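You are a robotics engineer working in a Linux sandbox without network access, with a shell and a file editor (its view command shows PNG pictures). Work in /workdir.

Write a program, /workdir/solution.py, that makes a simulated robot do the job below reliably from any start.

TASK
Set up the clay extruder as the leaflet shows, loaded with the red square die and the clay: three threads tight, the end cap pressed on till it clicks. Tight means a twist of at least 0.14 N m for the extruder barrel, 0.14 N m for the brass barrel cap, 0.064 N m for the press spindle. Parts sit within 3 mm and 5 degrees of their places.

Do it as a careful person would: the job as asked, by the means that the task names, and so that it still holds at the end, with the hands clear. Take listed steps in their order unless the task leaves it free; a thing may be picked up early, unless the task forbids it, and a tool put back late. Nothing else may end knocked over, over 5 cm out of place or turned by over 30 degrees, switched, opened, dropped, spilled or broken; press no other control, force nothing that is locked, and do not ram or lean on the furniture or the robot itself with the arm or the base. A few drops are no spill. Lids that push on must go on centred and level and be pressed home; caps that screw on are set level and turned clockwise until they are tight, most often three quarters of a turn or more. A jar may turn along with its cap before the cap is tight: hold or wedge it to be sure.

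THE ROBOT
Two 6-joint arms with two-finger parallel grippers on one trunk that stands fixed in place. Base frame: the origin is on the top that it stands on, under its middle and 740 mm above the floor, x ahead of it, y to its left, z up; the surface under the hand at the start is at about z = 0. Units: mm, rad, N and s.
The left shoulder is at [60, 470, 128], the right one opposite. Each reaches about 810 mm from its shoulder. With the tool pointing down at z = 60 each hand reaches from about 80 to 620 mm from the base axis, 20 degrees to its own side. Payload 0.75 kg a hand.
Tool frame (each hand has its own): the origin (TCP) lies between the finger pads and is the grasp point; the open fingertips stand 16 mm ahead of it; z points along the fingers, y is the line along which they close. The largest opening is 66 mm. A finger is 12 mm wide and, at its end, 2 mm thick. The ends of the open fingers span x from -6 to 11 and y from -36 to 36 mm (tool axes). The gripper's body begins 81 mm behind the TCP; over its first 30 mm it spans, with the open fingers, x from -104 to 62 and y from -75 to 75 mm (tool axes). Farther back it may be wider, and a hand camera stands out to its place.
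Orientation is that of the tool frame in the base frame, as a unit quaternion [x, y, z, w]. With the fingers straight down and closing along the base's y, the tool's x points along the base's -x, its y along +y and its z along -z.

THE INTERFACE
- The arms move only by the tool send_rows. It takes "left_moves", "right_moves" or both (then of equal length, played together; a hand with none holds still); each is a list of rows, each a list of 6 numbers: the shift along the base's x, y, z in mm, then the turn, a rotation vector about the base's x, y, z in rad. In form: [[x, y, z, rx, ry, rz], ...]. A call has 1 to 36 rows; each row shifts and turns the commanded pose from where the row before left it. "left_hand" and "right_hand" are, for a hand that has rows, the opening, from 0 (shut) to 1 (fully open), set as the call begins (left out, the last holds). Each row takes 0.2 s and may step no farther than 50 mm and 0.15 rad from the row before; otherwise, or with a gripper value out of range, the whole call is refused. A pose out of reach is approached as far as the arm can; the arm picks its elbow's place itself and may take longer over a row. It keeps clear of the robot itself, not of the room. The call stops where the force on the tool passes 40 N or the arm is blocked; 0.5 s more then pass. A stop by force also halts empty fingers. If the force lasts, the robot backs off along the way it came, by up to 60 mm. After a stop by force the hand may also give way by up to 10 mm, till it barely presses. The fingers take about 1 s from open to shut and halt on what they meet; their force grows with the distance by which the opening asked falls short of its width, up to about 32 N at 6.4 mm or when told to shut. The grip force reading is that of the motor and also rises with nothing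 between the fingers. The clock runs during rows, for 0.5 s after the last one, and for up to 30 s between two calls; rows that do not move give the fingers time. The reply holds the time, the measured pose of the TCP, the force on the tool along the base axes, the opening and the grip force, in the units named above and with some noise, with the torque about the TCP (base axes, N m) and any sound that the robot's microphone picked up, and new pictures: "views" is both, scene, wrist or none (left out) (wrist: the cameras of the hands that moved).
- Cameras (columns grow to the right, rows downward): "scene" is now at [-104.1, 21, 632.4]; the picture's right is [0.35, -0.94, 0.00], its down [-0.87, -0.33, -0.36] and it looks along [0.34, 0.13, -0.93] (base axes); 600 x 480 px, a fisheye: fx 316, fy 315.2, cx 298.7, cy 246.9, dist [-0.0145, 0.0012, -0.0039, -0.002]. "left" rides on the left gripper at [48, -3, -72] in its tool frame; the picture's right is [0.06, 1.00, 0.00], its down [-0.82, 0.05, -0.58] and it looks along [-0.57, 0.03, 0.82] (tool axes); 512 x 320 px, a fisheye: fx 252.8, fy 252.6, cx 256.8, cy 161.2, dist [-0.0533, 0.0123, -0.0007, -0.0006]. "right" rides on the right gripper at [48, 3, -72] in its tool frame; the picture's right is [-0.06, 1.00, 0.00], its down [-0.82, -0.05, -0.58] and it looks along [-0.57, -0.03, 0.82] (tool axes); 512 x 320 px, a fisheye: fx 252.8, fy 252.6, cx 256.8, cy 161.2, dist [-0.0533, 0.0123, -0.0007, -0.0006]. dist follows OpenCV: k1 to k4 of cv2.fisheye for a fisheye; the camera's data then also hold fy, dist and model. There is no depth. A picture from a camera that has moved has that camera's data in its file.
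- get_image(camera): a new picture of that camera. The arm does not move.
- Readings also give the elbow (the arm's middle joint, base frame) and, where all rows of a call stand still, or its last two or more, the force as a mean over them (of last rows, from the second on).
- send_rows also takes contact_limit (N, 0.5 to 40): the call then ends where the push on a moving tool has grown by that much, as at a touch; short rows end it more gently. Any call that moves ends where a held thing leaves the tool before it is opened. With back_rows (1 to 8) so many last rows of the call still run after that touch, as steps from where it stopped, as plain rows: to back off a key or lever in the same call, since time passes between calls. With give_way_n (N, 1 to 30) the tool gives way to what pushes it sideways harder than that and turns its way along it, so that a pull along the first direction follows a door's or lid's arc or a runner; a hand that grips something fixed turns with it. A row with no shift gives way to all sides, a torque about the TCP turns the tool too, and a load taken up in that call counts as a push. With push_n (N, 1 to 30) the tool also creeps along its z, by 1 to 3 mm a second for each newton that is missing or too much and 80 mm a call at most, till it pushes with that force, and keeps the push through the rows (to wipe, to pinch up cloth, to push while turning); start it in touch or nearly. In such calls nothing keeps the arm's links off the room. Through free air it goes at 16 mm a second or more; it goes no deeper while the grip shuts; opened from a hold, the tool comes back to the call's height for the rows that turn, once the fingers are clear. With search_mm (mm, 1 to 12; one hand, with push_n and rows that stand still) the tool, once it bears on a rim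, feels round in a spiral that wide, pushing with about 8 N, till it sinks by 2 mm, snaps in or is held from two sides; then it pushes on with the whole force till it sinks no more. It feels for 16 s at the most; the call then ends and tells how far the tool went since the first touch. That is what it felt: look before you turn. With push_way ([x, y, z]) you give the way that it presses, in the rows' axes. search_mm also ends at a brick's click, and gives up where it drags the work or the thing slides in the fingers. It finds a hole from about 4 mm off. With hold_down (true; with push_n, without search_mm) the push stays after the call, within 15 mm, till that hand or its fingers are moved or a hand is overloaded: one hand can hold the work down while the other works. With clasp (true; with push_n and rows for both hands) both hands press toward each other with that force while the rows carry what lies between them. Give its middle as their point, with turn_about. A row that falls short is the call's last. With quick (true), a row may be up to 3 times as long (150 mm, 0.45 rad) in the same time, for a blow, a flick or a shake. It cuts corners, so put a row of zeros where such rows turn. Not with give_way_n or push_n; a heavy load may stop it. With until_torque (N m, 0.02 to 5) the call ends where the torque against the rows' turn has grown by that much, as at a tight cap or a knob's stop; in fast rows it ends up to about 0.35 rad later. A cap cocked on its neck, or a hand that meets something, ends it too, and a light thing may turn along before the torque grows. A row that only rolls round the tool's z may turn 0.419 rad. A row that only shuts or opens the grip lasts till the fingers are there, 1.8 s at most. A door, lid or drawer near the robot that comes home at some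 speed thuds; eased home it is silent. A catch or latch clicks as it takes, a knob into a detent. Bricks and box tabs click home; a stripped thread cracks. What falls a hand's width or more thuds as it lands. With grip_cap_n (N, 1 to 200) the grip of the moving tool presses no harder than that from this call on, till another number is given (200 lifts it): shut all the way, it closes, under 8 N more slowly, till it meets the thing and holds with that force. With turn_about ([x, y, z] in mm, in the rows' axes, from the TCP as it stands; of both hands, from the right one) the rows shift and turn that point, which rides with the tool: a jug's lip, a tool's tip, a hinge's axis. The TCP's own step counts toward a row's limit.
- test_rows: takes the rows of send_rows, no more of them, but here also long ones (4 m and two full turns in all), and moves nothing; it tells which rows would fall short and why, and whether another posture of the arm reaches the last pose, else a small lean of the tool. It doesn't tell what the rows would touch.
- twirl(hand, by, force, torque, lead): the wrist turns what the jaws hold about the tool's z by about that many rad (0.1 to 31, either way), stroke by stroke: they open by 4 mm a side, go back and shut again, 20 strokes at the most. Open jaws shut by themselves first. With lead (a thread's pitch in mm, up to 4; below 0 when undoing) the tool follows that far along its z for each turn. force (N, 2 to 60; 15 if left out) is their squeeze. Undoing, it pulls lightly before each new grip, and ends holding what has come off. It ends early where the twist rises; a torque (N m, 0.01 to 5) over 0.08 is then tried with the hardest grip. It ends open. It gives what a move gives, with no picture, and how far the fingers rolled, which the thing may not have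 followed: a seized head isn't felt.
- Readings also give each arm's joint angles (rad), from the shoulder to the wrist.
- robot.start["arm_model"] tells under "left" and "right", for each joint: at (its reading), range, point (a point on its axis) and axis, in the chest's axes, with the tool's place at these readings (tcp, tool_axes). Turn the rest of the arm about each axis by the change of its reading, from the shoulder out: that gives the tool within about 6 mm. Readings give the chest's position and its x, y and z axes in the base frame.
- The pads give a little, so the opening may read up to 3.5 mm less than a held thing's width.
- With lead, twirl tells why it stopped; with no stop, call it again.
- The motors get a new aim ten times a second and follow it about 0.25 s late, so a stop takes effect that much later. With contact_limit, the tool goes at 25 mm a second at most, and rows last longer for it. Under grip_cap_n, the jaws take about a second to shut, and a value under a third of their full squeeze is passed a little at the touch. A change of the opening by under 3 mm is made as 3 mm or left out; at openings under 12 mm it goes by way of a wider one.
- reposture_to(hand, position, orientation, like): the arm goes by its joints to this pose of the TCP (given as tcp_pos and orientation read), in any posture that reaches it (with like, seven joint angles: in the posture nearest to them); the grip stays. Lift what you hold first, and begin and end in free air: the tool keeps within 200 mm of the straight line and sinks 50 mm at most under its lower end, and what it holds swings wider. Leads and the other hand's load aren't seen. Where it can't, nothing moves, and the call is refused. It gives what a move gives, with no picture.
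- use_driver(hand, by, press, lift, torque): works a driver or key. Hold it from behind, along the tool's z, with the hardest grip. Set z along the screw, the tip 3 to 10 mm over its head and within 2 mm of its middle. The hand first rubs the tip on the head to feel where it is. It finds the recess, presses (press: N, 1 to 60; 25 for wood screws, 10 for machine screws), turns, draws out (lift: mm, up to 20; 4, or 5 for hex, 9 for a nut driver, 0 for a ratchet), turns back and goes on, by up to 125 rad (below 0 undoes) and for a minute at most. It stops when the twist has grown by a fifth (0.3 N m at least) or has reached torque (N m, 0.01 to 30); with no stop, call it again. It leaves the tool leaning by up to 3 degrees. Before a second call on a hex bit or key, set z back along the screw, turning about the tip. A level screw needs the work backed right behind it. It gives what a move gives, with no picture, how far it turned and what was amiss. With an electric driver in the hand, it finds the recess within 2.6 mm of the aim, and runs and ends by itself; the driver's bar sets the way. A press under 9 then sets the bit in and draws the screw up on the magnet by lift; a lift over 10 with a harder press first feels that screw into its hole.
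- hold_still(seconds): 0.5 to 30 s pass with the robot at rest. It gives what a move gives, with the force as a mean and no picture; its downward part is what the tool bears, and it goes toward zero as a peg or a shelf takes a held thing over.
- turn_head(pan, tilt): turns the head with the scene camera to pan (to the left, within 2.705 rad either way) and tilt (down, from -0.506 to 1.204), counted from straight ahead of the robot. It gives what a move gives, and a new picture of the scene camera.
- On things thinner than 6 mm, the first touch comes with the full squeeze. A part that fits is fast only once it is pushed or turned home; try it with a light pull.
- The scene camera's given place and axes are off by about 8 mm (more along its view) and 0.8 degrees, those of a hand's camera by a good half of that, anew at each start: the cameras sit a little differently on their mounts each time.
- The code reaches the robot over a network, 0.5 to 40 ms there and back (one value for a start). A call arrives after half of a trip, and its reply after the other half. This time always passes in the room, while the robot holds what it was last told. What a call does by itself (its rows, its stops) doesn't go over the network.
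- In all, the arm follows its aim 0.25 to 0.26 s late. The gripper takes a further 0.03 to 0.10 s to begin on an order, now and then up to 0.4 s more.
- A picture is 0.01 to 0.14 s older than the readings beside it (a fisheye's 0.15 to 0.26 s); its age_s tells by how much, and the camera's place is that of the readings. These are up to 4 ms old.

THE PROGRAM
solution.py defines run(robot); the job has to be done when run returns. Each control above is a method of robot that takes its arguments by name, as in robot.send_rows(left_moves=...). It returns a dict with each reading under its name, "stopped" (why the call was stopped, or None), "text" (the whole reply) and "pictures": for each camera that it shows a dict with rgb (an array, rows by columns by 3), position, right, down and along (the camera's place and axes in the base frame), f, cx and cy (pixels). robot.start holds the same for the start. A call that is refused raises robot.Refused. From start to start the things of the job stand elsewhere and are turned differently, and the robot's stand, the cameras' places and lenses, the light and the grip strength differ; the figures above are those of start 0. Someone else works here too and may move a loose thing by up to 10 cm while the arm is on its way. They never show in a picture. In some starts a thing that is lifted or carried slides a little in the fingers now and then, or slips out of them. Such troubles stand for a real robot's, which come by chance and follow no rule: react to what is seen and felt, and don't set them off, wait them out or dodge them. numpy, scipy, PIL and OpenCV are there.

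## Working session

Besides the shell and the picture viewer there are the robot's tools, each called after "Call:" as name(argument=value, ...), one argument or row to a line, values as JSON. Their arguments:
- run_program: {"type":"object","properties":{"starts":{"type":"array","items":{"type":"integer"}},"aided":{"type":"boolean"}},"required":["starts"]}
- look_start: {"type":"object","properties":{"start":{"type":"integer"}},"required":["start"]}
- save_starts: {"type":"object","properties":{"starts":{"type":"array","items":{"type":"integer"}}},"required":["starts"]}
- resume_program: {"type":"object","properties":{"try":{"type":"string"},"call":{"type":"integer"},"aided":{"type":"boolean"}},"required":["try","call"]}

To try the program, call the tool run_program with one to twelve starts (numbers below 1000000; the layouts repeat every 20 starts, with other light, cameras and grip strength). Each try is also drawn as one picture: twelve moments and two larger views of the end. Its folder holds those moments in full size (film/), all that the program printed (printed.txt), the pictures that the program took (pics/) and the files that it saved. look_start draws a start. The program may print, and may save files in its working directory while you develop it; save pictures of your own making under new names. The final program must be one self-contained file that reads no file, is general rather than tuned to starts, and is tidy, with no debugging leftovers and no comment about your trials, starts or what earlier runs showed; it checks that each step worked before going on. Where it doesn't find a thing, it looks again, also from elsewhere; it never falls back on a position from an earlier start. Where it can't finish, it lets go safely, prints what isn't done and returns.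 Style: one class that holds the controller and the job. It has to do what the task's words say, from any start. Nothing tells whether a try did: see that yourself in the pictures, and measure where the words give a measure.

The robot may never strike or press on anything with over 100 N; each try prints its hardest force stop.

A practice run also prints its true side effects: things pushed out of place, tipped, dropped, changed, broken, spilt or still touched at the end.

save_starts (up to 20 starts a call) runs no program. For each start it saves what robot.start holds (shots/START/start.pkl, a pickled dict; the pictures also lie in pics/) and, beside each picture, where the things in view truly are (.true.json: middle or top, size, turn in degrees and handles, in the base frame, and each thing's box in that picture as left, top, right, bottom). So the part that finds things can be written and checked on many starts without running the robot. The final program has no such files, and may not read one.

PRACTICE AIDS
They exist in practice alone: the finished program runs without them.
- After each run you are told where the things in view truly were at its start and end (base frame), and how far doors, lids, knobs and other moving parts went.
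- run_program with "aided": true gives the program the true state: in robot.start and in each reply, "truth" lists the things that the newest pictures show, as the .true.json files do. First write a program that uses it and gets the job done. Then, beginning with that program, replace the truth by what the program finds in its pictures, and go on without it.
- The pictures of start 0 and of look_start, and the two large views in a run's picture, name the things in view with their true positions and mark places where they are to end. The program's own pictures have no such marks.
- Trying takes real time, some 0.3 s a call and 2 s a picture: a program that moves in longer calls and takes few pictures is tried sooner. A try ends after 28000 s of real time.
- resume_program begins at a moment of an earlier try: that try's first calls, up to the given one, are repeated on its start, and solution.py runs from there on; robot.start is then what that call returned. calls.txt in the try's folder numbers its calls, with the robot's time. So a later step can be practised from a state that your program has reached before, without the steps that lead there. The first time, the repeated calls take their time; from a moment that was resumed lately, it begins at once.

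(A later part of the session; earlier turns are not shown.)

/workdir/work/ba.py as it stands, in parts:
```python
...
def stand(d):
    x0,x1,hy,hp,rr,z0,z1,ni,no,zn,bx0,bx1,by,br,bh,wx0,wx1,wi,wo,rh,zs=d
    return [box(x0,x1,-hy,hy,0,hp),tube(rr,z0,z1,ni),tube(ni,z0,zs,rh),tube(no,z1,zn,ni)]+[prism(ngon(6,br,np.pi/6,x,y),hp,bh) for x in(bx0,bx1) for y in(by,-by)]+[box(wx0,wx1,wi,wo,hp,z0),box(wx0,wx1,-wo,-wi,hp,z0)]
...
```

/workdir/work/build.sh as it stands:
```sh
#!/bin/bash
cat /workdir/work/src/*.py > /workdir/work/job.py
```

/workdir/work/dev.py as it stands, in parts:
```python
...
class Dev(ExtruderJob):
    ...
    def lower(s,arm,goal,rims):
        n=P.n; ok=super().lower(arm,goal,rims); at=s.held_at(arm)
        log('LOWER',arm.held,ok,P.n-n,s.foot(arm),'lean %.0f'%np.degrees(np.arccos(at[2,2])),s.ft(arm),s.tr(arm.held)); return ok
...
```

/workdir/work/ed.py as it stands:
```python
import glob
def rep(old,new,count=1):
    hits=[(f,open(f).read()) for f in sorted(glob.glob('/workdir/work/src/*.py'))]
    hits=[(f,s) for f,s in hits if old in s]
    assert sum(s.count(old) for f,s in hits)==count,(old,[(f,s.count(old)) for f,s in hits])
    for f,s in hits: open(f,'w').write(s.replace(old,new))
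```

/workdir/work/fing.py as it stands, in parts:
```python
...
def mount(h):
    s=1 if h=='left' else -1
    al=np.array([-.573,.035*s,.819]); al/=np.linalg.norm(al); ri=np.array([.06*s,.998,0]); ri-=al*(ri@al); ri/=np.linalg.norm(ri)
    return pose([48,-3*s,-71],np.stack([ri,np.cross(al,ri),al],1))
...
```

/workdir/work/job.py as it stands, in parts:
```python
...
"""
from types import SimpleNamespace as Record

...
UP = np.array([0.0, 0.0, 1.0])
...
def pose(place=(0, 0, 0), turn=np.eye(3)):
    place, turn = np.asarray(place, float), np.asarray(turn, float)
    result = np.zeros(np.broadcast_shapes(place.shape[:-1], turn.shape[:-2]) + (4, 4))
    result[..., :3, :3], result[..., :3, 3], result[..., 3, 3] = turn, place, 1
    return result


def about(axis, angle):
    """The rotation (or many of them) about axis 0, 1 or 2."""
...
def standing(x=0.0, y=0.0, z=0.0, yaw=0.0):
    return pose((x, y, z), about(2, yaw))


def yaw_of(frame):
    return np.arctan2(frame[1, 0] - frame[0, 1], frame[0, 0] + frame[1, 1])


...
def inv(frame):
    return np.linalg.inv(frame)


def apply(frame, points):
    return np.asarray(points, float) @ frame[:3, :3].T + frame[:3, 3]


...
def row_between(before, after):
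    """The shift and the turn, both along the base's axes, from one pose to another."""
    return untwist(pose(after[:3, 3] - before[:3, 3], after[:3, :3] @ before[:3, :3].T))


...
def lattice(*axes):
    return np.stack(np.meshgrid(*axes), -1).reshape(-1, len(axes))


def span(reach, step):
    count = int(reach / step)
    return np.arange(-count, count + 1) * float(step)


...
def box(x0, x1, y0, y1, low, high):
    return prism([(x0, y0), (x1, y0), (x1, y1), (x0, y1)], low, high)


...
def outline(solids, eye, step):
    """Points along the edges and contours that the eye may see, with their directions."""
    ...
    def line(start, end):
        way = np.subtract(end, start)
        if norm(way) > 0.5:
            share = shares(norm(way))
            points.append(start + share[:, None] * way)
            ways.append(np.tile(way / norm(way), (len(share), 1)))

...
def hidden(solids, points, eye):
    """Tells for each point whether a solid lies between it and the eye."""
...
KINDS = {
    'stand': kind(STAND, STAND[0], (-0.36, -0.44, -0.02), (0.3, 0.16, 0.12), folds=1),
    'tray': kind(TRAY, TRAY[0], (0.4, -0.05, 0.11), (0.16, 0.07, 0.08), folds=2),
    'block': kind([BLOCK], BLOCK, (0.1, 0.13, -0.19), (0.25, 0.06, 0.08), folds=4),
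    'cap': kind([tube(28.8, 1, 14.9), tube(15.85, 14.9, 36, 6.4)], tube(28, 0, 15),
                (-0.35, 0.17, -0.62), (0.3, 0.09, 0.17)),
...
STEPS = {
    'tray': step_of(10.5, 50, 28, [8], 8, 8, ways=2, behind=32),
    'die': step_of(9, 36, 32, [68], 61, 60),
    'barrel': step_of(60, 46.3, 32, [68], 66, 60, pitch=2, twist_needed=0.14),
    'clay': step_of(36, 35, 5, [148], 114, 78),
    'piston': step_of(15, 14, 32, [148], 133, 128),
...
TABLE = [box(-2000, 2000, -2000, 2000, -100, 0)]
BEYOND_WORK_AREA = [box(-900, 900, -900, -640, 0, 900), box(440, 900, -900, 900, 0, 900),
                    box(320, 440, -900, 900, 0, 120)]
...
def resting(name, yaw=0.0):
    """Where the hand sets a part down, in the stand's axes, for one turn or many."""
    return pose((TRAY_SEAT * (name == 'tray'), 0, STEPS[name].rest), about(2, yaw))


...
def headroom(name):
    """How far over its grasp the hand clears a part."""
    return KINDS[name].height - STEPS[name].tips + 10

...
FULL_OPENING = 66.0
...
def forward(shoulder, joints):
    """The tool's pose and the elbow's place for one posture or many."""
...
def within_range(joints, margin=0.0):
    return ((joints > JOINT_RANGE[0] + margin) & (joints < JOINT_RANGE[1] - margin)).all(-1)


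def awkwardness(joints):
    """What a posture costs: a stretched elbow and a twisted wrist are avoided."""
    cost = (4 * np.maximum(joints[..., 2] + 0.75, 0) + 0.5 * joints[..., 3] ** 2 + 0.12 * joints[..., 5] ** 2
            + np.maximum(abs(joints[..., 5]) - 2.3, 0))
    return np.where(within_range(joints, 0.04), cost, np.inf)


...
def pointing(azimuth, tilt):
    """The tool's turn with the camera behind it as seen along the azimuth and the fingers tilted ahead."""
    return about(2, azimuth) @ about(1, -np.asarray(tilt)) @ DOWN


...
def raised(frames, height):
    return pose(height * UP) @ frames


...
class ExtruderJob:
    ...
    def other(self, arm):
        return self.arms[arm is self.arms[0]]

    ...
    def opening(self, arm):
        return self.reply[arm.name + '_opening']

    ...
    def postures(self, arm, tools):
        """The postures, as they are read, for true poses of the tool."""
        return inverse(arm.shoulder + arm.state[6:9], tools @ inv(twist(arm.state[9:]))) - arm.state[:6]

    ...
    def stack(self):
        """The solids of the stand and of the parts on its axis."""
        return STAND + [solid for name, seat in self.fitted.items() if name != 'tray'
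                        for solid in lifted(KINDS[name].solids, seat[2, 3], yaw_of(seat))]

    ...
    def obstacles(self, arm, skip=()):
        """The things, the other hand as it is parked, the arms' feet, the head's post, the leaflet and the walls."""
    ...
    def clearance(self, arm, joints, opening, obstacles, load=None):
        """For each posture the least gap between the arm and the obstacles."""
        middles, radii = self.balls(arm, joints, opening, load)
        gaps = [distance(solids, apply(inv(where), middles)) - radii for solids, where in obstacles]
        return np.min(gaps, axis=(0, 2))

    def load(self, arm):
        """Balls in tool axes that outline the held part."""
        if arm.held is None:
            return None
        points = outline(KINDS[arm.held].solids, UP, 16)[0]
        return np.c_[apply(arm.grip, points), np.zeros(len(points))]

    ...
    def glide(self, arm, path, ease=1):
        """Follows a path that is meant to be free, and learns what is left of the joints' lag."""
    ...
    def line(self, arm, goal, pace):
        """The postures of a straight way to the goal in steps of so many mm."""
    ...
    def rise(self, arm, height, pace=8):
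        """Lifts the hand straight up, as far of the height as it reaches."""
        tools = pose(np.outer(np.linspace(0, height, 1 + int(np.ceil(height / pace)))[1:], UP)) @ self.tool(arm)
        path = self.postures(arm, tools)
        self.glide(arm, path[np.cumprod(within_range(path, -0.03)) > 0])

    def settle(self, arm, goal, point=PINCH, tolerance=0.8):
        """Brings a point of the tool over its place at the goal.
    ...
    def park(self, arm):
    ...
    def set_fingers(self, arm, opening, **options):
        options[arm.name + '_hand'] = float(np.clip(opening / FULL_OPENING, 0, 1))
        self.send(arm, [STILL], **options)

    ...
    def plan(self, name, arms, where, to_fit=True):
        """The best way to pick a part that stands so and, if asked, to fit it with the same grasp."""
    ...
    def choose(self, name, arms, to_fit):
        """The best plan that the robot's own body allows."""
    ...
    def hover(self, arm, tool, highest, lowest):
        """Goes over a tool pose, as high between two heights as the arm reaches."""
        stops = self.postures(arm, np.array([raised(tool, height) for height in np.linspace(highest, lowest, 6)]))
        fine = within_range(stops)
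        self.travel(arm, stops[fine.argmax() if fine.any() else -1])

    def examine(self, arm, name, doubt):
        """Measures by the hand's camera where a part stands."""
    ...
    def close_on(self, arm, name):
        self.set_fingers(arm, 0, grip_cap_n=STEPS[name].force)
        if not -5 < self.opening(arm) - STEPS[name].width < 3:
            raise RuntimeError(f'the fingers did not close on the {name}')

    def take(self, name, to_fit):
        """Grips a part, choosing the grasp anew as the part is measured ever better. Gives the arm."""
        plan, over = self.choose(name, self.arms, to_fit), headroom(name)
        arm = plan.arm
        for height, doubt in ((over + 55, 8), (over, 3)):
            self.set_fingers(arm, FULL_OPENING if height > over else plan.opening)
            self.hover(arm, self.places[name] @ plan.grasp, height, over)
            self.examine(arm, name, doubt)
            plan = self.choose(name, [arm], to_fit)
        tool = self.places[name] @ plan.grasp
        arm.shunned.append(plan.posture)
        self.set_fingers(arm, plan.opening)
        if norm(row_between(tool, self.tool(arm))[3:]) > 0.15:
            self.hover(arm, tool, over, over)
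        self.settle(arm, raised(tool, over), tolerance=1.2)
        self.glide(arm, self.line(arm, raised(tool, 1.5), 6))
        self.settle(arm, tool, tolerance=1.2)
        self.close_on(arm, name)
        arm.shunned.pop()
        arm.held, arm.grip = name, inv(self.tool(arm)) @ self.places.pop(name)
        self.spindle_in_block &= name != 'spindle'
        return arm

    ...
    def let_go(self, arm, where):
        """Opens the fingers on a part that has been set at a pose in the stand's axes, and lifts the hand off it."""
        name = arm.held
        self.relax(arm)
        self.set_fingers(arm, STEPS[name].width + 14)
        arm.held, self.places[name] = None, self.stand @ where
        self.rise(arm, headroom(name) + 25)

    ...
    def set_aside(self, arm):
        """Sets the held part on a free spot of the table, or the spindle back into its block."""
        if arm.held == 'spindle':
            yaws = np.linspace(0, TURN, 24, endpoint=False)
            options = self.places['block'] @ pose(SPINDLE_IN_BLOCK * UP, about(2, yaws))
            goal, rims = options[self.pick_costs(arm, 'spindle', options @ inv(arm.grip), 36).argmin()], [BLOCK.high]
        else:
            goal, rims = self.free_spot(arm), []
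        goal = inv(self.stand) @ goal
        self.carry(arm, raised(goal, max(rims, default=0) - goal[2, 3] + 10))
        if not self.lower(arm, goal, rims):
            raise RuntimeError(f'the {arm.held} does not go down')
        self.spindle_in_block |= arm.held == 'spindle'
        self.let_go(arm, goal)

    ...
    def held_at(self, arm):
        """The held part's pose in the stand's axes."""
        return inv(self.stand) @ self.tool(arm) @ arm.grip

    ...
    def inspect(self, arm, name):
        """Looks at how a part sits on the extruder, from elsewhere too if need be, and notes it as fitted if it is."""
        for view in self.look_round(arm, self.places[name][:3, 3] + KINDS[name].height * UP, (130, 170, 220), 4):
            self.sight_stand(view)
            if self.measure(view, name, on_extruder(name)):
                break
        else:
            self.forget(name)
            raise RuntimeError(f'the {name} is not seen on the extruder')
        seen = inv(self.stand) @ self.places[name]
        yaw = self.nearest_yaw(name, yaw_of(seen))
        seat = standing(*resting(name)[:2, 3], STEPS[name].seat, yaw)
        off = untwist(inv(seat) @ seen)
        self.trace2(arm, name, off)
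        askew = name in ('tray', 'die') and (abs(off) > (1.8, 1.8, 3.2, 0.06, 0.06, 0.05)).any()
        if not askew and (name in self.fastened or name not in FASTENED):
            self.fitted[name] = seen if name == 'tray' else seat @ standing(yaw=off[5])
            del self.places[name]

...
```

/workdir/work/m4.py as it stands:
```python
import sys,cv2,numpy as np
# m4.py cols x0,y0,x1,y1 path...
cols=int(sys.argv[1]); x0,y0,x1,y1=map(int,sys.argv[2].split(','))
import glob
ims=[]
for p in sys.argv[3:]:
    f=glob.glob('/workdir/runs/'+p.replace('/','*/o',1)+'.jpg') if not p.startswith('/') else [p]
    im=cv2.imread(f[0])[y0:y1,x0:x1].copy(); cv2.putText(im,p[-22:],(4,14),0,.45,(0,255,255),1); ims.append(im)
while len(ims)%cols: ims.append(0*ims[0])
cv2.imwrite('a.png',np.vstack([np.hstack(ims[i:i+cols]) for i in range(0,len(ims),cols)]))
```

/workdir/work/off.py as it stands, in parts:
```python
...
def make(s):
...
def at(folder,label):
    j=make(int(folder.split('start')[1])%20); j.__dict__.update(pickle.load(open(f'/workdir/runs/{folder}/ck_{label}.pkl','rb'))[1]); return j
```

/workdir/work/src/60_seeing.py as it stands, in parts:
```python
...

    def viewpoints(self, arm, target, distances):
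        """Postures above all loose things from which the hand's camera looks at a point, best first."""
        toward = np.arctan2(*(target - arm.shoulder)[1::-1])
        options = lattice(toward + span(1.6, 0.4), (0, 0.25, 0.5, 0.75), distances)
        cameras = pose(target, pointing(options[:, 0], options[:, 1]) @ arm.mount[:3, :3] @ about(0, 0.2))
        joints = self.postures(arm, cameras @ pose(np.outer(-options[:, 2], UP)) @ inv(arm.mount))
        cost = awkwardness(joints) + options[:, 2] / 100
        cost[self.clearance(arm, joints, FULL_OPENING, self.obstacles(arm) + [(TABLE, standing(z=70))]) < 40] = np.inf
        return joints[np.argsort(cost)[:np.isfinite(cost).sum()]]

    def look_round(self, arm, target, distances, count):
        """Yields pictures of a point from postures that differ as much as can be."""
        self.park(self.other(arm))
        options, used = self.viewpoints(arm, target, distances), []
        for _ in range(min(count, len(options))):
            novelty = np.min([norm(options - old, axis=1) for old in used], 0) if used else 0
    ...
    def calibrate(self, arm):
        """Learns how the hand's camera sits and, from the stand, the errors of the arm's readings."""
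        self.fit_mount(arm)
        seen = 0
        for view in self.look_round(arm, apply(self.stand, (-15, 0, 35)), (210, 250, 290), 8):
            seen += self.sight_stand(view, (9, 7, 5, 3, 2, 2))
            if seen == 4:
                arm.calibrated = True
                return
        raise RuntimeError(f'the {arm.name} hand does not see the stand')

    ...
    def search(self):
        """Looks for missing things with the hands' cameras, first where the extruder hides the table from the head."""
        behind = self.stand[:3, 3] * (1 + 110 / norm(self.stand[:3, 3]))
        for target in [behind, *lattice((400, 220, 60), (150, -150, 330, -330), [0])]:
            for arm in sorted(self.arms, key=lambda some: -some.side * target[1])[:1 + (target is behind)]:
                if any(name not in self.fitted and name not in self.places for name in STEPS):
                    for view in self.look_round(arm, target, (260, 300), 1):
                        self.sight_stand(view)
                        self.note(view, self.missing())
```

```bash
cd /workdir/work; grep -E "^\[(45[2-9]|46[0-9])\]" ../runs/031_start108/log.txt | cut -c1-200; grep -E "^\[(24[2-9])\]" ../runs/031_start111/log.txt | cut -c1-200; grep -E "^\[(22[0-9]|23[0-9])\]" ../runs/031_start102/log.txt | cut -c1-170; cat mont.py; grep -n "^45[7-9]" ../runs/031_start108/calls.txt | cut -c1-300
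```

```text
[452]   go l rise 10 at [258.   69.3 303.1] err [ 0.1 -0.3 -1. ] dq [  0   5 -11   0 -11  -6]
[453]   go l travel 22 at [234.5 106.7 279.2] err [-3.3  1.1  5.7] dq [-7  2 19  1 27 -2]
[454]  fit 454_1 sight_stand found 0.88 merit 0.70 moved [-0.1  0.1 -0.1] [-0. -0.  0.]
[454]  fit 454_2 measure found 0.73 merit 0.54 moved [-0.  -0.1  0.1] [-0.2 -0.1 -5.6]
[454]  fit 454_3 measure found 0.70 merit 0.57 moved [ 0.  -0.1  0.1] [-0.1 -0.  -0.5]
[454] INSPECT spindle [-0.  -0.1  0.1] [-0.3 -0.1  0.3] truth ([250.0, 80.0, 207.0], -22.0, 0, [162.0, 251.0]) stand [257.6  67.6]
[454] CHECKPOINT 454
[454] ADVANCE wheel t 901.0
[455]   go l travel 12 at [298.3 402.9 250.1] err [-1.7  2.9 10.1] dq [ 9  5 30  1 36 18]
[458] STOP send_rows stopped in row 19 (right hand): the arm was blocked (upper arm on something outside); the commanded pose is now the measured one
[458]   go r travel 21 at [ 167.4 -292.   115.4] err [ 44.1 -11.5  16.6] dq [-142  -41  114 -102   97  287]
[458] SETBACK the right arm was stopped: stopped in row 19 (right hand): the arm was blocked (upper arm on something outside); the commanded pose is now the measured one < advance advance pick take ta
[459]   go l relax 1 at [297.7 403.  249.8] err [-0.   0.   0.1] dq [ 0  0  0  0  0 -2]
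[461]   go r relax 1 at [ 167.9 -291.3  116.3] err [ 0.1  0.1 -0. ] dq [ 0 -1  0  0  0  0]
[463]   go r travel 23 at [ 301.7 -399.   241.5] err [1.7 1.  1.5] dq [ 4 -7 11 -3  4  8]
[466] SURVEY missing []
[466] CHECKPOINT 466
[466] ADVANCE wheel t 921.6
[469] STOP send_rows stopped in row 19 (right hand): the arm was blocked (upper arm on something outside); the commanded pose is now the measured one
[469]   go r travel 21 at [ 169.7 -292.3  117.1] err [ 46.9 -11.4  18.4] dq [-133  -55  137 -128  111  363]
[469] SETBACK the right arm was stopped: stopped in row 19 (right hand): the arm was blocked (upper arm on something outside); the commanded pose is now the measured one < advance advance pick take ta
[242]   go l rise 7 at [271.2  74.  208.4] err [ 0.5 -0.7 -3.1] dq [ 1 -4 -4 -1 -7  0]
[243]   go l travel 5 at [260.3  90.1 210.2] err [ 0.8 -3.9  9.4] dq [ -2 -16  56  -1  40  -3]
[244]  fit 244_1 sight_stand found 0.86 merit 0.65 moved [-0.2  0.2  0.4] [ 0.   0.1 -0. ]
[244]  fit 244_2 measure found 0.70 merit 0.53 moved [ 0.   0.  -0.3] [0.4 0.3 0. ]
[244] INSPECT piston [ 0.   0.  -0.2] [ 0.4  0.2 -0.1] truth ([250.0, 80.0, 144.0], 10.0, 0, [128.0, 160.0]) stand [269.3  77.4]
[244] CHECKPOINT 244
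[244] ADVANCE cap t 453.4
[245]   go l travel 12 at [300.9 398.2 247.5] err [ 0.9 -1.8  7.5] dq [-7 -7 30  1 25 -3]
[248] STOP send_rows stopped in row 25 (right hand): the arm was blocked (upper arm on something outside); the commanded pose is now the measured one
[248]   go r travel 26 at [ 160.6 -235.3  147.4] err [46.1 -1.4 26.8] dq [-148  -31  130  -57  126  185]
[248] SETBACK the right arm was stopped: stopped in row 25 (right hand): the arm was blocked (upper arm on something outside); the commanded pose is now the measured one < advance advance pick take ta
[249]   go l relax 1 at [300.9 398.3 246.9] err [-0.1 -0.2  0. ] dq [-1  0  0  0  0 -3]
[220]   go l carry 5 at [366.2 -55.5 207.1] err [ 3.2 -0.2 -4.8] dq [  4 -16  14   2   8   0]
[221]  fit 221_1 <genexpr> found 0.73 merit 0.63 moved [-0.6  0.1  0.2] [0.  0.3 0.1]
[221]  fit 221_2 <genexpr> found 0.75 merit 0.65 moved [-0.6  0.1  0.1] [0.1 0.4 0.1]
[221]  GRIP clay est-true [14.5 12.5  0.9] lean 0.8 true 1 at [  2.7   0.7 150.9]
[221]  fit 221_3 sight_stand found 0.68 merit 0.47 moved [-0.6  0.2  0.1] [-0.1  0.  -0. ]
[222]   go l settle 1 at [362.7 -55.7 210.1] err [-0.4 -0.5 -0.3] dq [-1  2 -6  1 -7  1]
[223]  fit 223_1 <genexpr> found 0.74 merit 0.60 moved [-0.2  0.2  0.1] [ 0.1  0.  -0.1]
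[223]  fit 223_2 <genexpr> found 0.74 merit 0.62 moved [-0.2  0.3  0.1] [ 0.2  0.1 -0.1]
[223]  GRIP clay est-true [15.2 12.6  0.8] lean 0.2 true 0 at [ -0.3  -0.5 153.8]
[223]  fit 223_3 sight_stand found 0.76 merit 0.51 moved [-0.1  0.3  0.3] [-0.   0.1  0. ]
[224]   go l lower 2 at [362.9 -55.8 210.3] err [-0.1 -0.6  3.5] dq [-1  0 11  0  6 -3]
[225]   go l settle 1 at [363.  -55.3 207.1] err [0.3 0.1 0.4] dq [ 2  1 -1 -5 -1  5]
[226]   go l descend 7 at [362.7 -54.5 196.9] err [-0.4  0.8 -3.5] dq [ -3   0 -10  10  -4  -9]
[227]   go l descend 23 at [363.2 -54.5 168.9] err [0.1 0.7 2.6] dq [ 1  3  4 -1  7  1]
[227] LOWER clay True 4 [  0.1   0.7 112.6] lean 0 F[ 2.6 -5.5 -0.3] T[0.13, 0.06, 0.03] open 34.6 grip 7.2 ([350.0, -69.0, 137.0], 132.0, 0, [111.0, 162.0])
[228]   go l relax 1 at [363.5 -54.8 168.9] err [ 0.3 -0.2  0. ] dq [  0   3  -7   2 -11   0]
[230]   go l rise 7 at [363.2 -53.7 218. ] err [-0.3  1.  -0. ] dq [  0   6 -11   2  -5  -2]
[231]   go l travel 3 at [331.2  -3.7 173.4] err [ 1.3  0.  -4.1] dq [ 2 -6 -3  1 -5 -1]
[232]  fit 232_1 sight_stand found 0.79 merit 0.53 moved [-0.4 -0.1 -0.2] [-0.   0.1 -0. ]
[232]  fit 232_2 measure found 0.19 merit 0.24 moved [0.  0.  0.1] [-0.   0.1  0. ]
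[233]   go l travel 14 at [382.9  15.9 157.5] err [ 0.7  1.  -2.8] dq [ 0  0 -7  7 -6 -4]
[234]  fit 234_1 sight_stand found 0.73 merit 0.49 moved [ 0.6  1.  -0.2] [ 0.1 -0.2 -0. ]
[234]  fit 234_2 measure found 0.00 merit 0.00 moved [0. 0. 0.] [ 0.  0. -0.]
[235]   go l travel 28 at [290.6 -43.7 158.2] err [-0.8 -1.6 -2.1] dq [-1 -7  6 -3  1  8]
[236]  fit 236_1 sight_stand found 0.77 merit 0.54 moved [-0.2 -1.  -0.2] [-0.3  0.1 -0. ]
[236]  fit 236_2 measure found 0.00 merit 0.00 moved [0. 0. 0.] [-0.  0.  0.]
[237]   go l travel 14 at [324.9   6.  158.1] err [ 0.2 -0.1 -2.4] dq [-2 -9  9  6 13 -9]
[238]  fit 238_1 sight_stand found 0.73 merit 0.46 moved [-0.4  0.4 -0.3] [ 0.1  0.1 -0. ]
[238]  fit 238_2 measure found 0.00 merit 0.00 moved [0. 0. 0.] [-0. -0.  0.]
[238] SETBACK the clay is not seen on the extruder < advance advance deliver install inspect
[239]   go l relax 1 at [325.    5.1 156.8] err [ 0.1 -0.6 -1.4] dq [  0   1  -8   1 -15   0]
import sys,cv2,numpy as np
# mont.py folder cols crop(x0,y0,x1,y1) names...
d=sys.argv[1]; cols=int(sys.argv[2]); x0,y0,x1,y1=map(int,sys.argv[3].split(','))
ims=[]
for n in sys.argv[4:]:
    if '.' not in n: a,b=n.split('_'); n=f'o{int(a):04d}_{b}.jpg'
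    im=cv2.imread(f'/workdir/runs/{d}/{n}')
    if im.shape[1]<700: im=cv2.resize(im,None,fx=2,fy=2,interpolation=cv2.INTER_CUBIC)
    im=im[y0:y1,x0:x1].copy(); cv2.putText(im,n,(4,16),0,.55,(0,255,255),1); ims.append(im)
while len(ims)%cols: ims.append(0*ims[0])
cv2.imwrite('/workdir/work/a.png',np.vstack([np.hstack(ims[i:i+cols]) for i in range(0,len(ims),cols)]))
457:457 906.1 s send_rows
458:458 910.5 s send_rows
459:459 911.6 s send_rows
```

```bash
cd /workdir/work; export OMP_NUM_THREADS=1 OPENBLAS_NUM_THREADS=1; cat > t1.py <<'EOF'
from off import *
for f,l,nm in (('031_start108',466,'wheel'),('031_start111',244,'cap')):
    j=at(f,l); a=j.arms[1]
    p=j.plan(nm,[a],j.places[nm]); 
    for h in (0,headroom(nm)+55):
        q=j.postures(a,raised(j.places[nm]@p.grasp,h)); T,e=forward(a.shoulder,q)
        print(f,h,np.round(q,2).tolist(),'elbow',e,'in stand',apply(inv(j.stand),e),'stand',j.stand[:2,3],yaw_of(j.stand).round(3),'clear',j.clearance(a,q,66,[(BEYOND_WORK_AREA,j.stand)]))
        if h:
            dq=np.array([-142,-41,114,-102,97,287] if nm=='wheel' else [-148,-31,130,-57,126,185])/1000
            print('  stopped elbow',forward(a.shoulder,q+dq)[1],forward(a.shoulder+a.state[6:9],q+dq+a.state[:6])[1]-j.stand[:3,3])
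EOF
python t1.py; ls ../runs/031_start108/film | head -20
```

```text
031_start108 0 [0.81, 1.62, -2.54, 0.81, 0.74, -2.06] elbow [  50.2 -480.2  433.7] in stand [-208.2 -547.5  433.7] stand [257.6  67.6] 0.002 clear [43.1]
031_start108 76.5 [0.81, 1.88, -2.39, 0.6, 1.05, -1.73] elbow [  -3.8 -537.1  419.6] in stand [-262.3 -604.3  419.6] stand [257.6  67.6] 0.002 clear [-13.5]
  stopped elbow [  -3.2 -519.9  423.2] [-254.4 -598.8  423.3]
031_start111 0 [1.12, 1.59, -2.37, 0.54, 0.74, -1.67] elbow [  56.9 -476.   433.9] in stand [-212.  -553.5  433.9] stand [269.3  77.4] -0.001 clear [45.5]
031_start111 82 [1.12, 1.79, -2.21, 0.41, 1.06, -1.45] elbow [  30.3 -530.8  426.4] in stand [-238.6 -608.4  426.4] stand [269.3  77.4] -0.001 clear [-9.]
  stopped elbow [  26.9 -518.1  428.4] [-227.5 -598.1  428.4]
00_0s.png
01_85s.png
02_186s.png
03_300s.png
04_580s.png
05_900s.png
06_957s.png
07_1009s.png
08_1062s.png
09_1096s.png
10_1113s.png
11_1146s.png
```

```bash
cd /workdir/work; grep -E "^\[(59[0-9]|60[0-3])\]" ../runs/031_start103/log.txt | grep -v "fit " | cut -c1-170; echo; grep -E "^\[(8[4-9]|9[0-9]|10[0-9]|11[0-9]|12[0-9]|13[0-9]|14[0-9])\]" ../runs/031_start105/log.txt | grep -E "measure|SET|INSP|ADV|TOOK|GRIP|SLID|slide" | cut -c1-170; echo;  grep -E "^\[(23[6-9]|24[0-9]|25[0-9]|26[0-3])\]" ../runs/031_start101/log.txt | cut -c1-170
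```

```text
[590] TOOK end cap right aside at [ 439.4 -166.    -0. ] tilt 0.00 F[1.3 1.  3.4] T[-0.11, 0.07, -0.01] open 18.9 grip 25.2 ([437.0, -166.0, 8.0], -1.0, 0, [0.0, 15.0])
[591]   go r rise 5 at [ 440.8 -164.8   40.1] err [-0.3  0.1 -3.9] dq [ 0 -7 -2  2 -5 -7]
[592]   go r travel 12 at [222.6 -97.4  58.2] err [ 1.3  1.1 -0.9] dq [ 0 -9 11 -3  7  0]
[593]  GRIP end cap est-true [ 2.5 -2.3 -0.9] lean 0.2 true 0 at [-131.6 -178.1   39.4]
[594]   go r carry 5 at [222.2 -99.1  33.4] err [ 1.3 -0.9  2.7] dq [-4  7  0  1  5 -4]
[595]  GRIP end cap est-true [ 3.2 -3.  -0.2] lean 0.1 true 0 at [-131.9 -179.7   14.1]
[596]   go r settle 1 at [219.9 -98.4  28.6] err [-1.  -0.5 -0.8] dq [ 2  1 -4 -2 -3  4]
[597]  GRIP end cap est-true [ 3.  -3.3 -0.9] lean 0.0 true 0 at [-134.2 -179.     9.4]
[598]   go r descend 11 at [222.2 -94.9  25.4] err [ 1.3  3.3 10.3] dq [ 0 18 11  0 12 -2]
[599]   go r descend 20 at [222.2 -94.2  25.2] err [ 1.3  4.  10. ] dq [ 2 21  6 -2  1  1]
[599] LOWER end cap False 2 [-131.5 -174.3    6. ] lean 1 F[-3.6 -7.3 18.2] T[-0.08, 0.04, -0.01] open 18.2 grip 23.2 ([217.0, -96.0, 8.0], 14.0, 0, [0.0, 15.0])
[599] SETBACK the end cap does not go down < advance advance set_aside
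[600]   go l relax 1 at [299.5 400.6 250.5] err [ 0.  -0.  -0.1] dq [0 0 0 0 0 0]
[602]   go r relax 1 at [222.7 -93.4  25.4] err [0.5 0.7 0.2] dq [-1  0  1  0 -2 -1]
[602] CHECKPOINT 602
[602] ADVANCE end cap t 1156.5
[603] SLID end cap [ -0.7  -0.9 -12.5] [-1.8  0.7 -0.1] ([217.0, -95.0, 8.0], 14.0, 0, [0.0, 15.0])
[603]  GRIP end cap est-true [ 4.8 -0.2 -6.5] lean 0.7 true 0 at [-131.2 -174.    -6.3]

[85] SLID tray [ 1.   0.1 -1.6] [-0.2 -3.3 -0.7] ([234.0, -69.0, 46.0], 90.0, 4, [32.0, 60.0])
[85]  GRIP tray est-true [11.3  3.8  1.2] lean 3.5 true 4 at [-117.2    0.3   38.2]
[87]  GRIP tray est-true [10.8  4.   1.3] lean 1.2 true 1 at [-111.4   -0.5   18.3]
[89]  GRIP tray est-true [11.   4.   1.1] lean 0.3 true 1 at [-115.     0.5   12.1]
[90]   go l slide 6 at [233.6 -67.1  38.5] err [-1.9 -1.4 -0.6] dq [-3  0 -1 -2 -6 -3]
[94]   go l slide 8 at [253.3 -65.7  39.3] err [-0.3 -0.1  1.2] dq [  1   8 -11  -3 -10   1]
[95]   go l slide 18 at [299.5 -65.7  39.5] err [-2.6 -0.4  1.4] dq [ -3  14 -22  -2 -15  -9]
[96]   go l slide 4 at [299.7 -66.1  36.4] err [-1.9 -0.9  4.4] dq [-4  3 10  1 12 -7]
[99] SETBACK the tray is not seen on the extruder < advance advance deliver install inspect
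[108] ADVANCE tray t 194.6
[115]  fit 115_2 measure found 0.41 merit 0.32 moved [-14.8   0.6   0.2] [-0.   0.1 -2.5]
[115] SETBACK the tray is not where it was < advance advance pick take take examine

[236]  fit 236_1 sight_stand found 0.74 merit 0.54 moved [-0.7  0.8 -0.3] [0.1 0.2 0. ]
[236]  fit 236_2 measure found 0.96 merit 0.76 moved [ 0.  -0.1  0.1] [ 0.2  0.2 -0. ]
[236] INSPECT clay [ 0.  -0.   0.1] [0.2 0.2 0.2] truth ([350.0, -19.0, 103.0], -95.0, 0, [78.0, 128.0]) stand [354.6  -5.1]
[236] CHECKPOINT 236
[236] ADVANCE piston t 452.9
[239]   go l travel 7 at [443.4 153.2 114.5] err [ 0.8  1.2 -1.9] dq [ 4 -4  0 -4  1  2]
[240]  fit 240_1 sight_stand found 0.58 merit 0.46 moved [-0.   0.3 -0.1] [ 0. -0. -0.]
[240]  fit 240_2 measure found 0.54 merit 0.40 moved [1.3 0.5 0.1] [ 0. -0.  0.]
[243]   go l travel 2 at [444.5 152.6  61.9] err [0.7 0.1 0.5] dq [ 1 -3  9  1 11  3]
[244]  fit 244_1 sight_stand found 0.45 merit 0.42 moved [ 0.   0.2 -0.4] [ 0.1 -0.1 -0. ]
[244]  fit 244_2 measure found 0.63 merit 0.44 moved [-0.2  0.2  0.5] [ 0. -0.  0.]
[247]   go l take 5 at [442.5 153.1  34.7] err [-1.1  0.5 -1. ] dq [  1   4 -11  -6 -11   3]
[248] SETBACK the fingers did not close on the piston < advance advance pick take take close_on
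[249]   go l relax 1 at [441.7 153.8  32.8] err [-0.4  0.4 -0.2] dq [ 0  0 -1 -1  1  1]
[251]   go r relax 1 at [ 298.2 -401.3  240. ] err [-0.  -0.6 -0.1] dq [-3  0 -1  0  0 -3]
[253]   go l travel 13 at [301.  400.4 240.1] err [1.  0.4 0.1] dq [ 2 -1  1  1 -3  7]
[255] SURVEY missing []
[255] CHECKPOINT 255
[255] ADVANCE piston t 475.6
[258]   go l travel 15 at [489.4  84.3 113.4] err [-1.   1.2 -3. ] dq [-1  0 -9  3 -2  1]
[259]  fit 259_1 sight_stand found 0.61 merit 0.49 moved [-0.3 -0.2  0.3] [-0.1  0.1 -0. ]
[259]  fit 259_2 measure found 0.51 merit 0.34 moved [ 0.3 -1.   0.3] [ 0. -0. -0.]
[262]   go l travel 2 at [489.8  83.7  59.8] err [-0.8  1.7 -1.6] dq [-1  0 -4  6  4 -3]
[263]  fit 263_1 sight_stand found 0.87 merit 0.49 moved [ 0.4  0.1 -0.1] [-0.1 -0.1 -0.1]
[263]  fit 263_2 measure found 0.63 merit 0.49 moved [-0.6  0.3  0.5] [ 0.1 -0.1 -0. ]
```

```bash
cd /workdir/work; cat > e1.py <<'EOF'
from ed import rep
rep('''box(-900, 900, -900, -640, 0, 900)''','''box(-900, 900, -900, -630, 0, 900)''',1)
rep('''        fine = within_range(stops)
        self.travel''','''        gaps = self.clearance(arm, stops, self.opening(arm), self.obstacles(arm), self.load(arm))
        fine = within_range(stops) & (gaps > min(gaps[-1], 10) - 1)
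        self.travel''',1)
rep('''        self.rise(arm, headroom(name) + 25)''','''        self.rise(arm, headroom(name) + 15)''',1)
rep('''        for height, doubt in ((over + 55, 8), (over, 3)):
            self.set_fingers(arm, FULL_OPENING if height > over else plan.opening)
            self.hover(arm, self.places[name] @ plan.grasp, height, over)
            self.examine(arm, name, doubt)
            plan = self.choose(name, [arm], to_fit)
        tool = self.places[name] @ plan.grasp
        arm.shunned.append(plan.posture)
        self.set_fingers(arm, plan.opening)
        if norm(row_between(tool, self.tool(arm))[3:]) > 0.15:
            self.hover(arm, tool, over, over)
        self.settle(arm, raised(tool, over), tolerance=1.2)
        self.glide(arm, self.line(arm, raised(tool, 1.5), 6))
        self.settle(arm, tool, tolerance=1.2)
        self.close_on(arm, name)
        arm.shunned.pop()
''','''        try:
            for height, doubt in ((over + 55, 8), (over, 3)):
                self.set_fingers(arm, FULL_OPENING if height > over else plan.opening)
                self.hover(arm, self.places[name] @ plan.grasp, height, over)
                self.examine(arm, name, doubt)
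                plan = self.choose(name, [arm], to_fit)
            tool = self.places[name] @ plan.grasp
            self.set_fingers(arm, plan.opening)
            if norm(row_between(tool, self.tool(arm))[3:]) > 0.15:
                self.hover(arm, tool, over, over)
            self.settle(arm, raised(tool, over), tolerance=1.2)
            self.glide(arm, self.line(arm, raised(tool, 1.5), 6))
            self.settle(arm, tool, tolerance=1.2)
            self.close_on(arm, name)
        except RuntimeError:
            arm.shunned.append(plan.posture)
            raise
''',1)
rep('''    def viewpoints(self, arm, target, distances):
        """Postures above all loose things from which the hand's camera looks at a point, best first."""
        toward = np.arctan2(*(target - arm.shoulder)[1::-1])
        options = lattice(toward + span(1.6, 0.4), (0, 0.25, 0.5, 0.75), distances)
        cameras = pose(target, pointing(options[:, 0], options[:, 1]) @ arm.mount[:3, :3] @ about(0, 0.2))
        joints = self.postures(arm, cameras @ pose(np.outer(-options[:, 2], UP)) @ inv(arm.mount))
        cost = awkwardness(joints) + options[:, 2] / 100
        cost[self.clearance(arm, joints, FULL_OPENING, self.obstacles(arm) + [(TABLE, standing(z=70))]) < 40] = np.inf
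        return joints[np.argsort(cost)[:np.isfinite(cost).sum()]]

    def look_round(self, arm, target, distances, count):
        """Yields pictures of a point from postures that differ as much as can be."""
        self.park(self.other(arm))
        options, used = self.viewpoints(arm, target, distances), []
''','''    def viewpoints(self, arm, points, distances):
        """Postures above all loose things from which the hand's camera sees most of some points, best first."""
        target, back = np.mean(points, 0), inv(self.stand)
        options = lattice(np.arctan2(*(target - arm.shoulder)[1::-1]) + span(1.6, 0.4), (0, 0.25, 0.5, 0.75), distances)
        cameras = pose(target, pointing(options[:, 0], options[:, 1]) @ arm.mount[:3, :3] @ about(0, 0.2))
        cameras = cameras @ pose(np.outer(-options[:, 2], UP))
        joints = self.postures(arm, cameras @ inv(arm.mount))
        cost = awkwardness(joints) + options[:, 2] / 100
        cost[self.clearance(arm, joints, FULL_OPENING, self.obstacles(arm) + [(TABLE, standing(z=70))]) < 40] = np.inf
        seen = np.isfinite(cost) * [np.mean(~hidden(self.stack(), apply(back, points), eye))
                                    for eye in apply(back, cameras[:, :3, 3])]
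        cost[seen < 0.7 * seen.max()] = np.inf
        return joints[np.argsort(cost)[:np.isfinite(cost).sum()]]

    def look_round(self, arm, points, distances, count):
        """Yields pictures of some points from postures that differ as much as can be."""
        self.park(self.other(arm))
        options, used = self.viewpoints(arm, points, distances), []
''',1)
rep('''apply(self.stand, (-15, 0, 35))''','''apply(self.stand, [(-90, 0, 10), (60, 0, 60)])''',1)
rep('''self.look_round(arm, target, (260, 300), 1)''','''self.look_round(arm, [target], (260, 300), 1)''',1)
rep('''        for view in self.look_round(arm, self.places[name][:3, 3] + KINDS[name].height * UP, (130, 170, 220), 4):
''','''        points = outline(KINDS[name].solids, UP, 6)[0]
        points = apply(self.places[name], points[points[:, 2] > KINDS[name].height - 2.5])
        looks = (self.look_round(some, points, (130, 170, 220, 280), 3) for some in (arm, self.other(arm)))
        for view in chain.from_iterable(looks):
''',1)
rep('''from types import''','''from itertools import chain
from types import''',1)
rep('''        if not self.lower(arm, goal, rims):
            raise RuntimeError(f'the {arm.held} does not go down')''','''        if not self.lower(arm, goal, rims) and self.held_at(arm)[2, 3] > goal[2, 3] + 12:
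            raise RuntimeError(f'the {arm.held} does not go down')''',1)
EOF
python e1.py; ./build.sh; export OMP_NUM_THREADS=1 OPENBLAS_NUM_THREADS=1; cat > t1.py <<'EOF'
from off import *
for s in (3,2,11,12,0):
    j=make(s); out=[]
    for n in STEPS:
        j.places[n]=j.stand@standing(*resting(n)[:2,3],STEPS[n].seat)
        points = outline(KINDS[n].solids, UP, 6)[0]
        points = apply(j.places[n], points[points[:, 2] > KINDS[n].height - 2.5])
        r=[]
        for a in j.arms:
            v=j.viewpoints(a,points,(130,170,220,280))
            if len(v):
                c=(j.tool(a,v[0])@a.mount)[:3,3]-points.mean(0); r.append(f'{len(v)}:{norm(c):.0f}/{np.degrees(np.arccos(c[2]/norm(c))):.0f}')
            else: r.append('0')
        out.append(n+' '+','.join(r))
        j.fitted[n]=inv(j.stand)@j.places.pop(n)
    print(s,j.stand[:2,3],' | '.join(out))
EOF
python t1.py
```

```text
3 [350.  80.] tray 44:220/24,14:220/38 | die 86:170/24,22:220/52 | barrel 85:170/38,24:170/52 | clay 33:170/38,13:170/52 | piston 76:170/38,24:170/67 | cap 73:170/38,24:170/67 | spindle 56:130/52,11:170/67 | wheel 46:170/52,11:170/67 | end cap 39:170/52,9:170/67Traceback (most recent call last):
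  File "/workdir/work/t1.py", line 10, in <module>
    v=j.viewpoints(a,points,(130,170,220,280))
  File "/workdir/work/job.py", line 1034, in viewpoints
    cost[self.clearance(arm, joints, FULL_OPENING, self.obstacles(arm) + [(TABLE, standing(z=70))]) < 40] = np.inf
                                                   ~~~~~~~~~~~~~~^^^^^
  File "/workdir/work/job.py", line 768, in obstacles
    found += [([LEAFLET_SHEET], self.leaflet @ LEAFLET_FACE), ([box(0, 96, -210, 210, 0, 150)], self.leaflet),
                                ~~~~~~~~~~~~~^~~~~~~~~~~~~~
ValueError: matmul: Input operand 0 does not have enough dimensions (has 0, gufunc core with signature (n?,k),(k,m?)->(n?,m?) requires 1)
```

```bash
cd /workdir/work; python m4.py 3 300,60,740,460 031_start102/0232_2 031_start101/0236_2 $(for s in 110 109 113 114; do n=$(grep -E "measure" ../runs/031_start$s/log.txt | awk '{print $3}' | while read k; do a=${k%_*}; f=$(printf "../runs/031_start$s/f%04d_%s.pkl" $a ${k#*_}); python - "$f" <<'EOF'
import sys,pickle,os
d=pickle.load(open(sys.argv[1],'rb'))
if d['name']=='clay' and d['cam'] is not None and (d['cam']@d['frame'])[2,3]>50: print(os.path.basename(sys.argv[1])[1:-4])
EOF
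done | head -1); echo 031_start$s/$n; done)
```

```text
bash: printf: send: invalid number
Traceback (most recent call last):
  File "<stdin>", line 2, in <module>
FileNotFoundError: [Errno 2] No such file or directory: '../runs/031_start110/f0000_rows.pkl'
bash: printf: the: invalid number
Traceback (most recent call last):
  File "<stdin>", line 2, in <module>
FileNotFoundError: [Errno 2] No such file or directory: '../runs/031_start110/f0000_the.pkl'
Exception ignored on flushing sys.stdout:
BrokenPipeError: [Errno 32] Broken pipe
Exception ignored on flushing sys.stdout:
BrokenPipeError: [Errno 32] Broken pipe
Exception ignored on flushing sys.stdout:
BrokenPipeError: [Errno 32] Broken pipe
Exception ignored on flushing sys.stdout:
BrokenPipeError: [Errno 32] Broken pipe
Exception ignored on flushing sys.stdout:
BrokenPipeError: [Errno 32] Broken pipe
Exception ignored on flushing sys.stdout:
BrokenPipeError: [Errno 32] Broken pipe
Exception ignored on flushing sys.stdout:
BrokenPipeError: [Errno 32] Broken pipe
Exception ignored on flushing sys.stdout:
BrokenPipeError: [Errno 32] Broken pipe
Exception ignored on flushing sys.stdout:
BrokenPipeError: [Errno 32] Broken pipe
Exception ignored on flushing sys.stdout:
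BrokenPipeError: [Errno 32] Broken pipe
Exception ignored on flushing sys.stdout:
BrokenPipeError: [Errno 32] Broken pipe
Exception ignored on flushing sys.stdout:
BrokenPipeError: [Errno 32] Broken pipe
Exception ignored on flushing sys.stdout:
BrokenPipeError: [Errno 32] Broken pipe
Exception ignored on flushing sys.stdout:
BrokenPipeError: [Errno 32] Broken pipe
Exception ignored on flushing sys.stdout:
BrokenPipeError: [Errno 32] Broken pipe
Exception ignored on flushing sys.stdout:
BrokenPipeError: [Errno 32] Broken pipe
Exception ignored on flushing sys.stdout:
BrokenPipeError: [Errno 32] Broken pipe
Exception ignored on flushing sys.stdout:
BrokenPipeError: [Errno 32] Broken pipe
Exception ignored on flushing sys.stdout:
BrokenPipeError: [Errno 32] Broken pipe
Exception ignored on flushing sys.stdout:
BrokenPipeError: [Errno 32] Broken pipe
Exception ignored on flushing sys.stdout:
BrokenPipeError: [Errno 32] Broken pipe
Exception ignored on flushing sys.stdout:
BrokenPipeError: [Errno 32] Broken pipe
Exception ignored on flushing sys.stdout:
BrokenPipeError: [Errno 32] Broken pipe
Exception ignored on flushing sys.stdout:
BrokenPipeError: [Errno 32] Broken pipe
Exception ignored on flushing sys.stdout:
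BrokenPipeError: [Errno 32] Broken pipe
Exception ignored on flushing sys.stdout:
BrokenPipeError: [Errno 32] Broken pipe
Exception ignored on flushing sys.stdout:
BrokenPipeError: [Errno 32] Broken pipe
Exception ignored on flushing sys.stdout:
BrokenPipeError: [Errno 32] Broken pipe
Exception ignored on flushing sys.stdout:
BrokenPipeError: [Errno 32] Broken pipe
Exception ignored on flushing sys.stdout:
BrokenPipeError: [Errno 32] Broken pipe
Exception ignored on flushing sys.stdout:
BrokenPipeError: [Errno 32] Broken pipe
Exception ignored on flushing sys.stdout:
BrokenPipeError: [Errno 32] Broken pipe
Exception ignored on flushing sys.stdout:
BrokenPipeError: [Errno 32] Broken pipe
Exception ignored on flushing sys.stdout:
BrokenPipeError: [Errno 32] Broken pipe
Exception ignored on flushing sys.stdout:
BrokenPipeError: [Errno 32] Broken pipe
Exception ignored on flushing sys.stdout:
BrokenPipeError: [Errno 32] Broken pipe
Exception ignored on flushing sys.stdout:
BrokenPipeError: [Errno 32] Broken pipe
Exception ignored on flushing sys.stdout:
BrokenPipeError: [Errno 32] Broken pipe
Exception ignored on flushing sys.stdout:
BrokenPipeError: [Errno 32] Broken pipe
Exception ignored on flushing sys.stdout:
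BrokenPipeError: [Errno 32] Broken pipe
Exception ignored on flushing sys.stdout:
BrokenPipeError: [Errno 32] Broken pipe
Exception ignored on flushing sys.stdout:
BrokenPipeError: [Errno 32] Broken pipe
Exception ignored on flushing sys.stdout:
BrokenPipeError: [Errno 32] Broken pipe
Exception ignored on flushing sys.stdout:
BrokenPipeError: [Errno 32] Broken pipe
Exception ignored on flushing sys.stdout:
BrokenPipeError: [Errno 32] Broken pipe
Exception ignored on flushing sys.stdout:
BrokenPipeError: [Errno 32] Broken pipe
Exception ignored on flushing sys.stdout:
BrokenPipeError: [Errno 32] Broken pipe
Exception ignored on flushing sys.stdout:
BrokenPipeError: [Errno 32] Broken pipe
Exception ignored on flushing sys.stdout:
BrokenPipeError: [Errno 32] Broken pipe
Exception ignored on flushing sys.stdout:
BrokenPipeError: [Errno 32] Broken pipe
Exception ignored on flushing sys.stdout:
BrokenPipeError: [Errno 32] Broken pipe
Exception ignored on flushing sys.stdout:
BrokenPipeError: [Errno 32] Broken pipe
Exception ignored on flushing sys.stdout:
BrokenPipeError: [Errno 32] Broken pipe
Exception ignored on flushing sys.stdout:
BrokenPipeError: [Errno 32] Broken pipe
Exception ignored on flushing sys.stdout:
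BrokenPipeError: [Errno 32] Broken pipe
Exception ignored on flushing sys.stdout:
BrokenPipeError: [Errno 32] Broken pipe
Exception ignored on flushing sys.stdout:
BrokenPipeError: [Errno 32] Broken pipe
Exception ignored on flushing sys.stdout:
BrokenPipeError: [Errno 32] Broken pipe
Exception ignored on flushing sys.stdout:
BrokenPipeError: [Errno 32] Broken pipe
Exception ignored on flushing sys.stdout:
BrokenPipeError: [Errno 32] Broken pipe
Exception ignored on flushing sys.stdout:
BrokenPipeError: [Errno 32] Broken pipe
Exception ignored on flushing sys.stdout:
BrokenPipeError: [Errno 32] Broken pipe
Exception ignored on flushing sys.stdout:
BrokenPipeError: [Errno 32] Broken pipe
Exception ignored on flushing sys.stdout:
BrokenPipeError: [Errno 32] Broken pipe
Exception ignored on flushing sys.stdout:
BrokenPipeError: [Errno 32] Broken pipe
Exception ignored on flushing sys.stdout:
BrokenPipeError: [Errno 32] Broken pipe
Exception ignored on flushing sys.stdout:
BrokenPipeError: [Errno 32] Broken pipe
Exception ignored on flushing sys.stdout:
BrokenPipeError: [Errno 32] Broken pipe
Exception ignored on flushing sys.stdout:
BrokenPipeError: [Errno 32] Broken pipe
Exception ignored on flushing sys.stdout:
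BrokenPipeError: [Errno 32] Broken pipe
Exception ignored on flushing sys.stdout:
BrokenPipeError: [Errno 32] Broken pipe
Exception ignored on flushing sys.stdout:
BrokenPipeError: [Errno 32] Broken pipe
Exception ignored on flushing sys.stdout:
BrokenPipeError: [Errno 32] Broken pipe
Exception ignored on flushing sys.stdout:
BrokenPipeError: [Errno 32] Broken pipe
Exception ignored on flushing sys.stdout:
BrokenPipeError: [Errno 32] Broken pipe
Exception ignored on flushing sys.stdout:
BrokenPipeError: [Errno 32] Broken pipe
Exception ignored on flushing sys.stdout:
BrokenPipeError: [Errno 32] Broken pipe
Exception ignored on flushing sys.stdout:
BrokenPipeError: [Errno 32] Broken pipe
Exception ignored on flushing sys.stdout:
BrokenPipeError: [Errno 32] Broken pipe
Exception ignored on flushing sys.stdout:
BrokenPipeError: [Errno 32] Broken pipe
Exception ignored on flushing sys.stdout:
BrokenPipeError: [Errno 32] Broken pipe
Exception ignored on flushing sys.stdout:
BrokenPipeError: [Errno 32] Broken pipe
Exception ignored on flushing sys.stdout:
BrokenPipeError: [Errno 32] Broken pipe
Exception ignored on flushing sys.stdout:
BrokenPipeError: [Errno 32] Broken pipe
Exception ignored on flushing sys.stdout:
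BrokenPipeError: [Errno 32] Broken pipe
Exception ignored on flushing sys.stdout:
BrokenPipeError: [Errno 32] Broken pipe
Exception ignored on flushing sys.stdout:
BrokenPipeError: [Errno 32] Broken pipe
Exception ignored on flushing sys.stdout:
BrokenPipeError: [Errno 32] Broken pipe
Exception ignored on flushing sys.stdout:
BrokenPipeError: [Errno 32] Broken pipe
Exception ignored on flushing sys.stdout:
BrokenPipeError: [Errno 32] Broken pipe
Exception ignored on flushing sys.stdout:
BrokenPipeError: [Errno 32] Broken pipe
Exception ignored on flushing sys.stdout:
BrokenPipeError: [Errno 32] Broken pipe
Exception ignored on flushing sys.stdout:
BrokenPipeError: [Errno 32] Broken pipe
Exception ignored on flushing sys.stdout:
BrokenPipeError: [Errno 32] Broken pipe
Exception ignored on flushing sys.stdout:
BrokenPipeError: [Errno 32] Broken pipe
Exception ignored on flushing sys.stdout:
BrokenPipeError: [Errno 32] Broken pipe
Exception ignored on flushing sys.stdout:
BrokenPipeError: [Errno 32] Broken pipe
Exception ignored on flushing sys.stdout:
BrokenPipeError: [Errno 32] Broken pipe
Exception ignored on flushing sys.stdout:
BrokenPipeError: [Errno 32] Broken pipe
Exception ignored on flushing sys.stdout:
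BrokenPipeError: [Errno 32] Broken pipe
Exception ignored on flushing sys.stdout:
BrokenPipeError: [Errno 32] Broken pipe
Exception ignored on flushing sys.stdout:
BrokenPipeError: [Errno 32] Broken pipe
Exception ignored on flushing sys.stdout:
BrokenPipeError: [Errno 32] Broken pipe
Exception ignored on flushing sys.stdout:
BrokenPipeError: [Errno 32] Broken pipe
Exception ignored on flushing sys.stdout:
BrokenPipeError: [Errno 32] Broken pipe
Exception ignored on flushing sys.stdout:
BrokenPipeError: [Errno 32] Broken pipe
Exception ignored on flushing sys.stdout:
BrokenPipeError: [Errno 32] Broken pipe
Exception ignored on flushing sys.stdout:
BrokenPipeError: [Errno 32] Broken pipe
Exception ignored on flushing sys.stdout:
BrokenPipeError: [Errno 32] Broken pipe
Exception ignored on flushing sys.stdout:
BrokenPipeError: [Errno 32] Broken pipe
```

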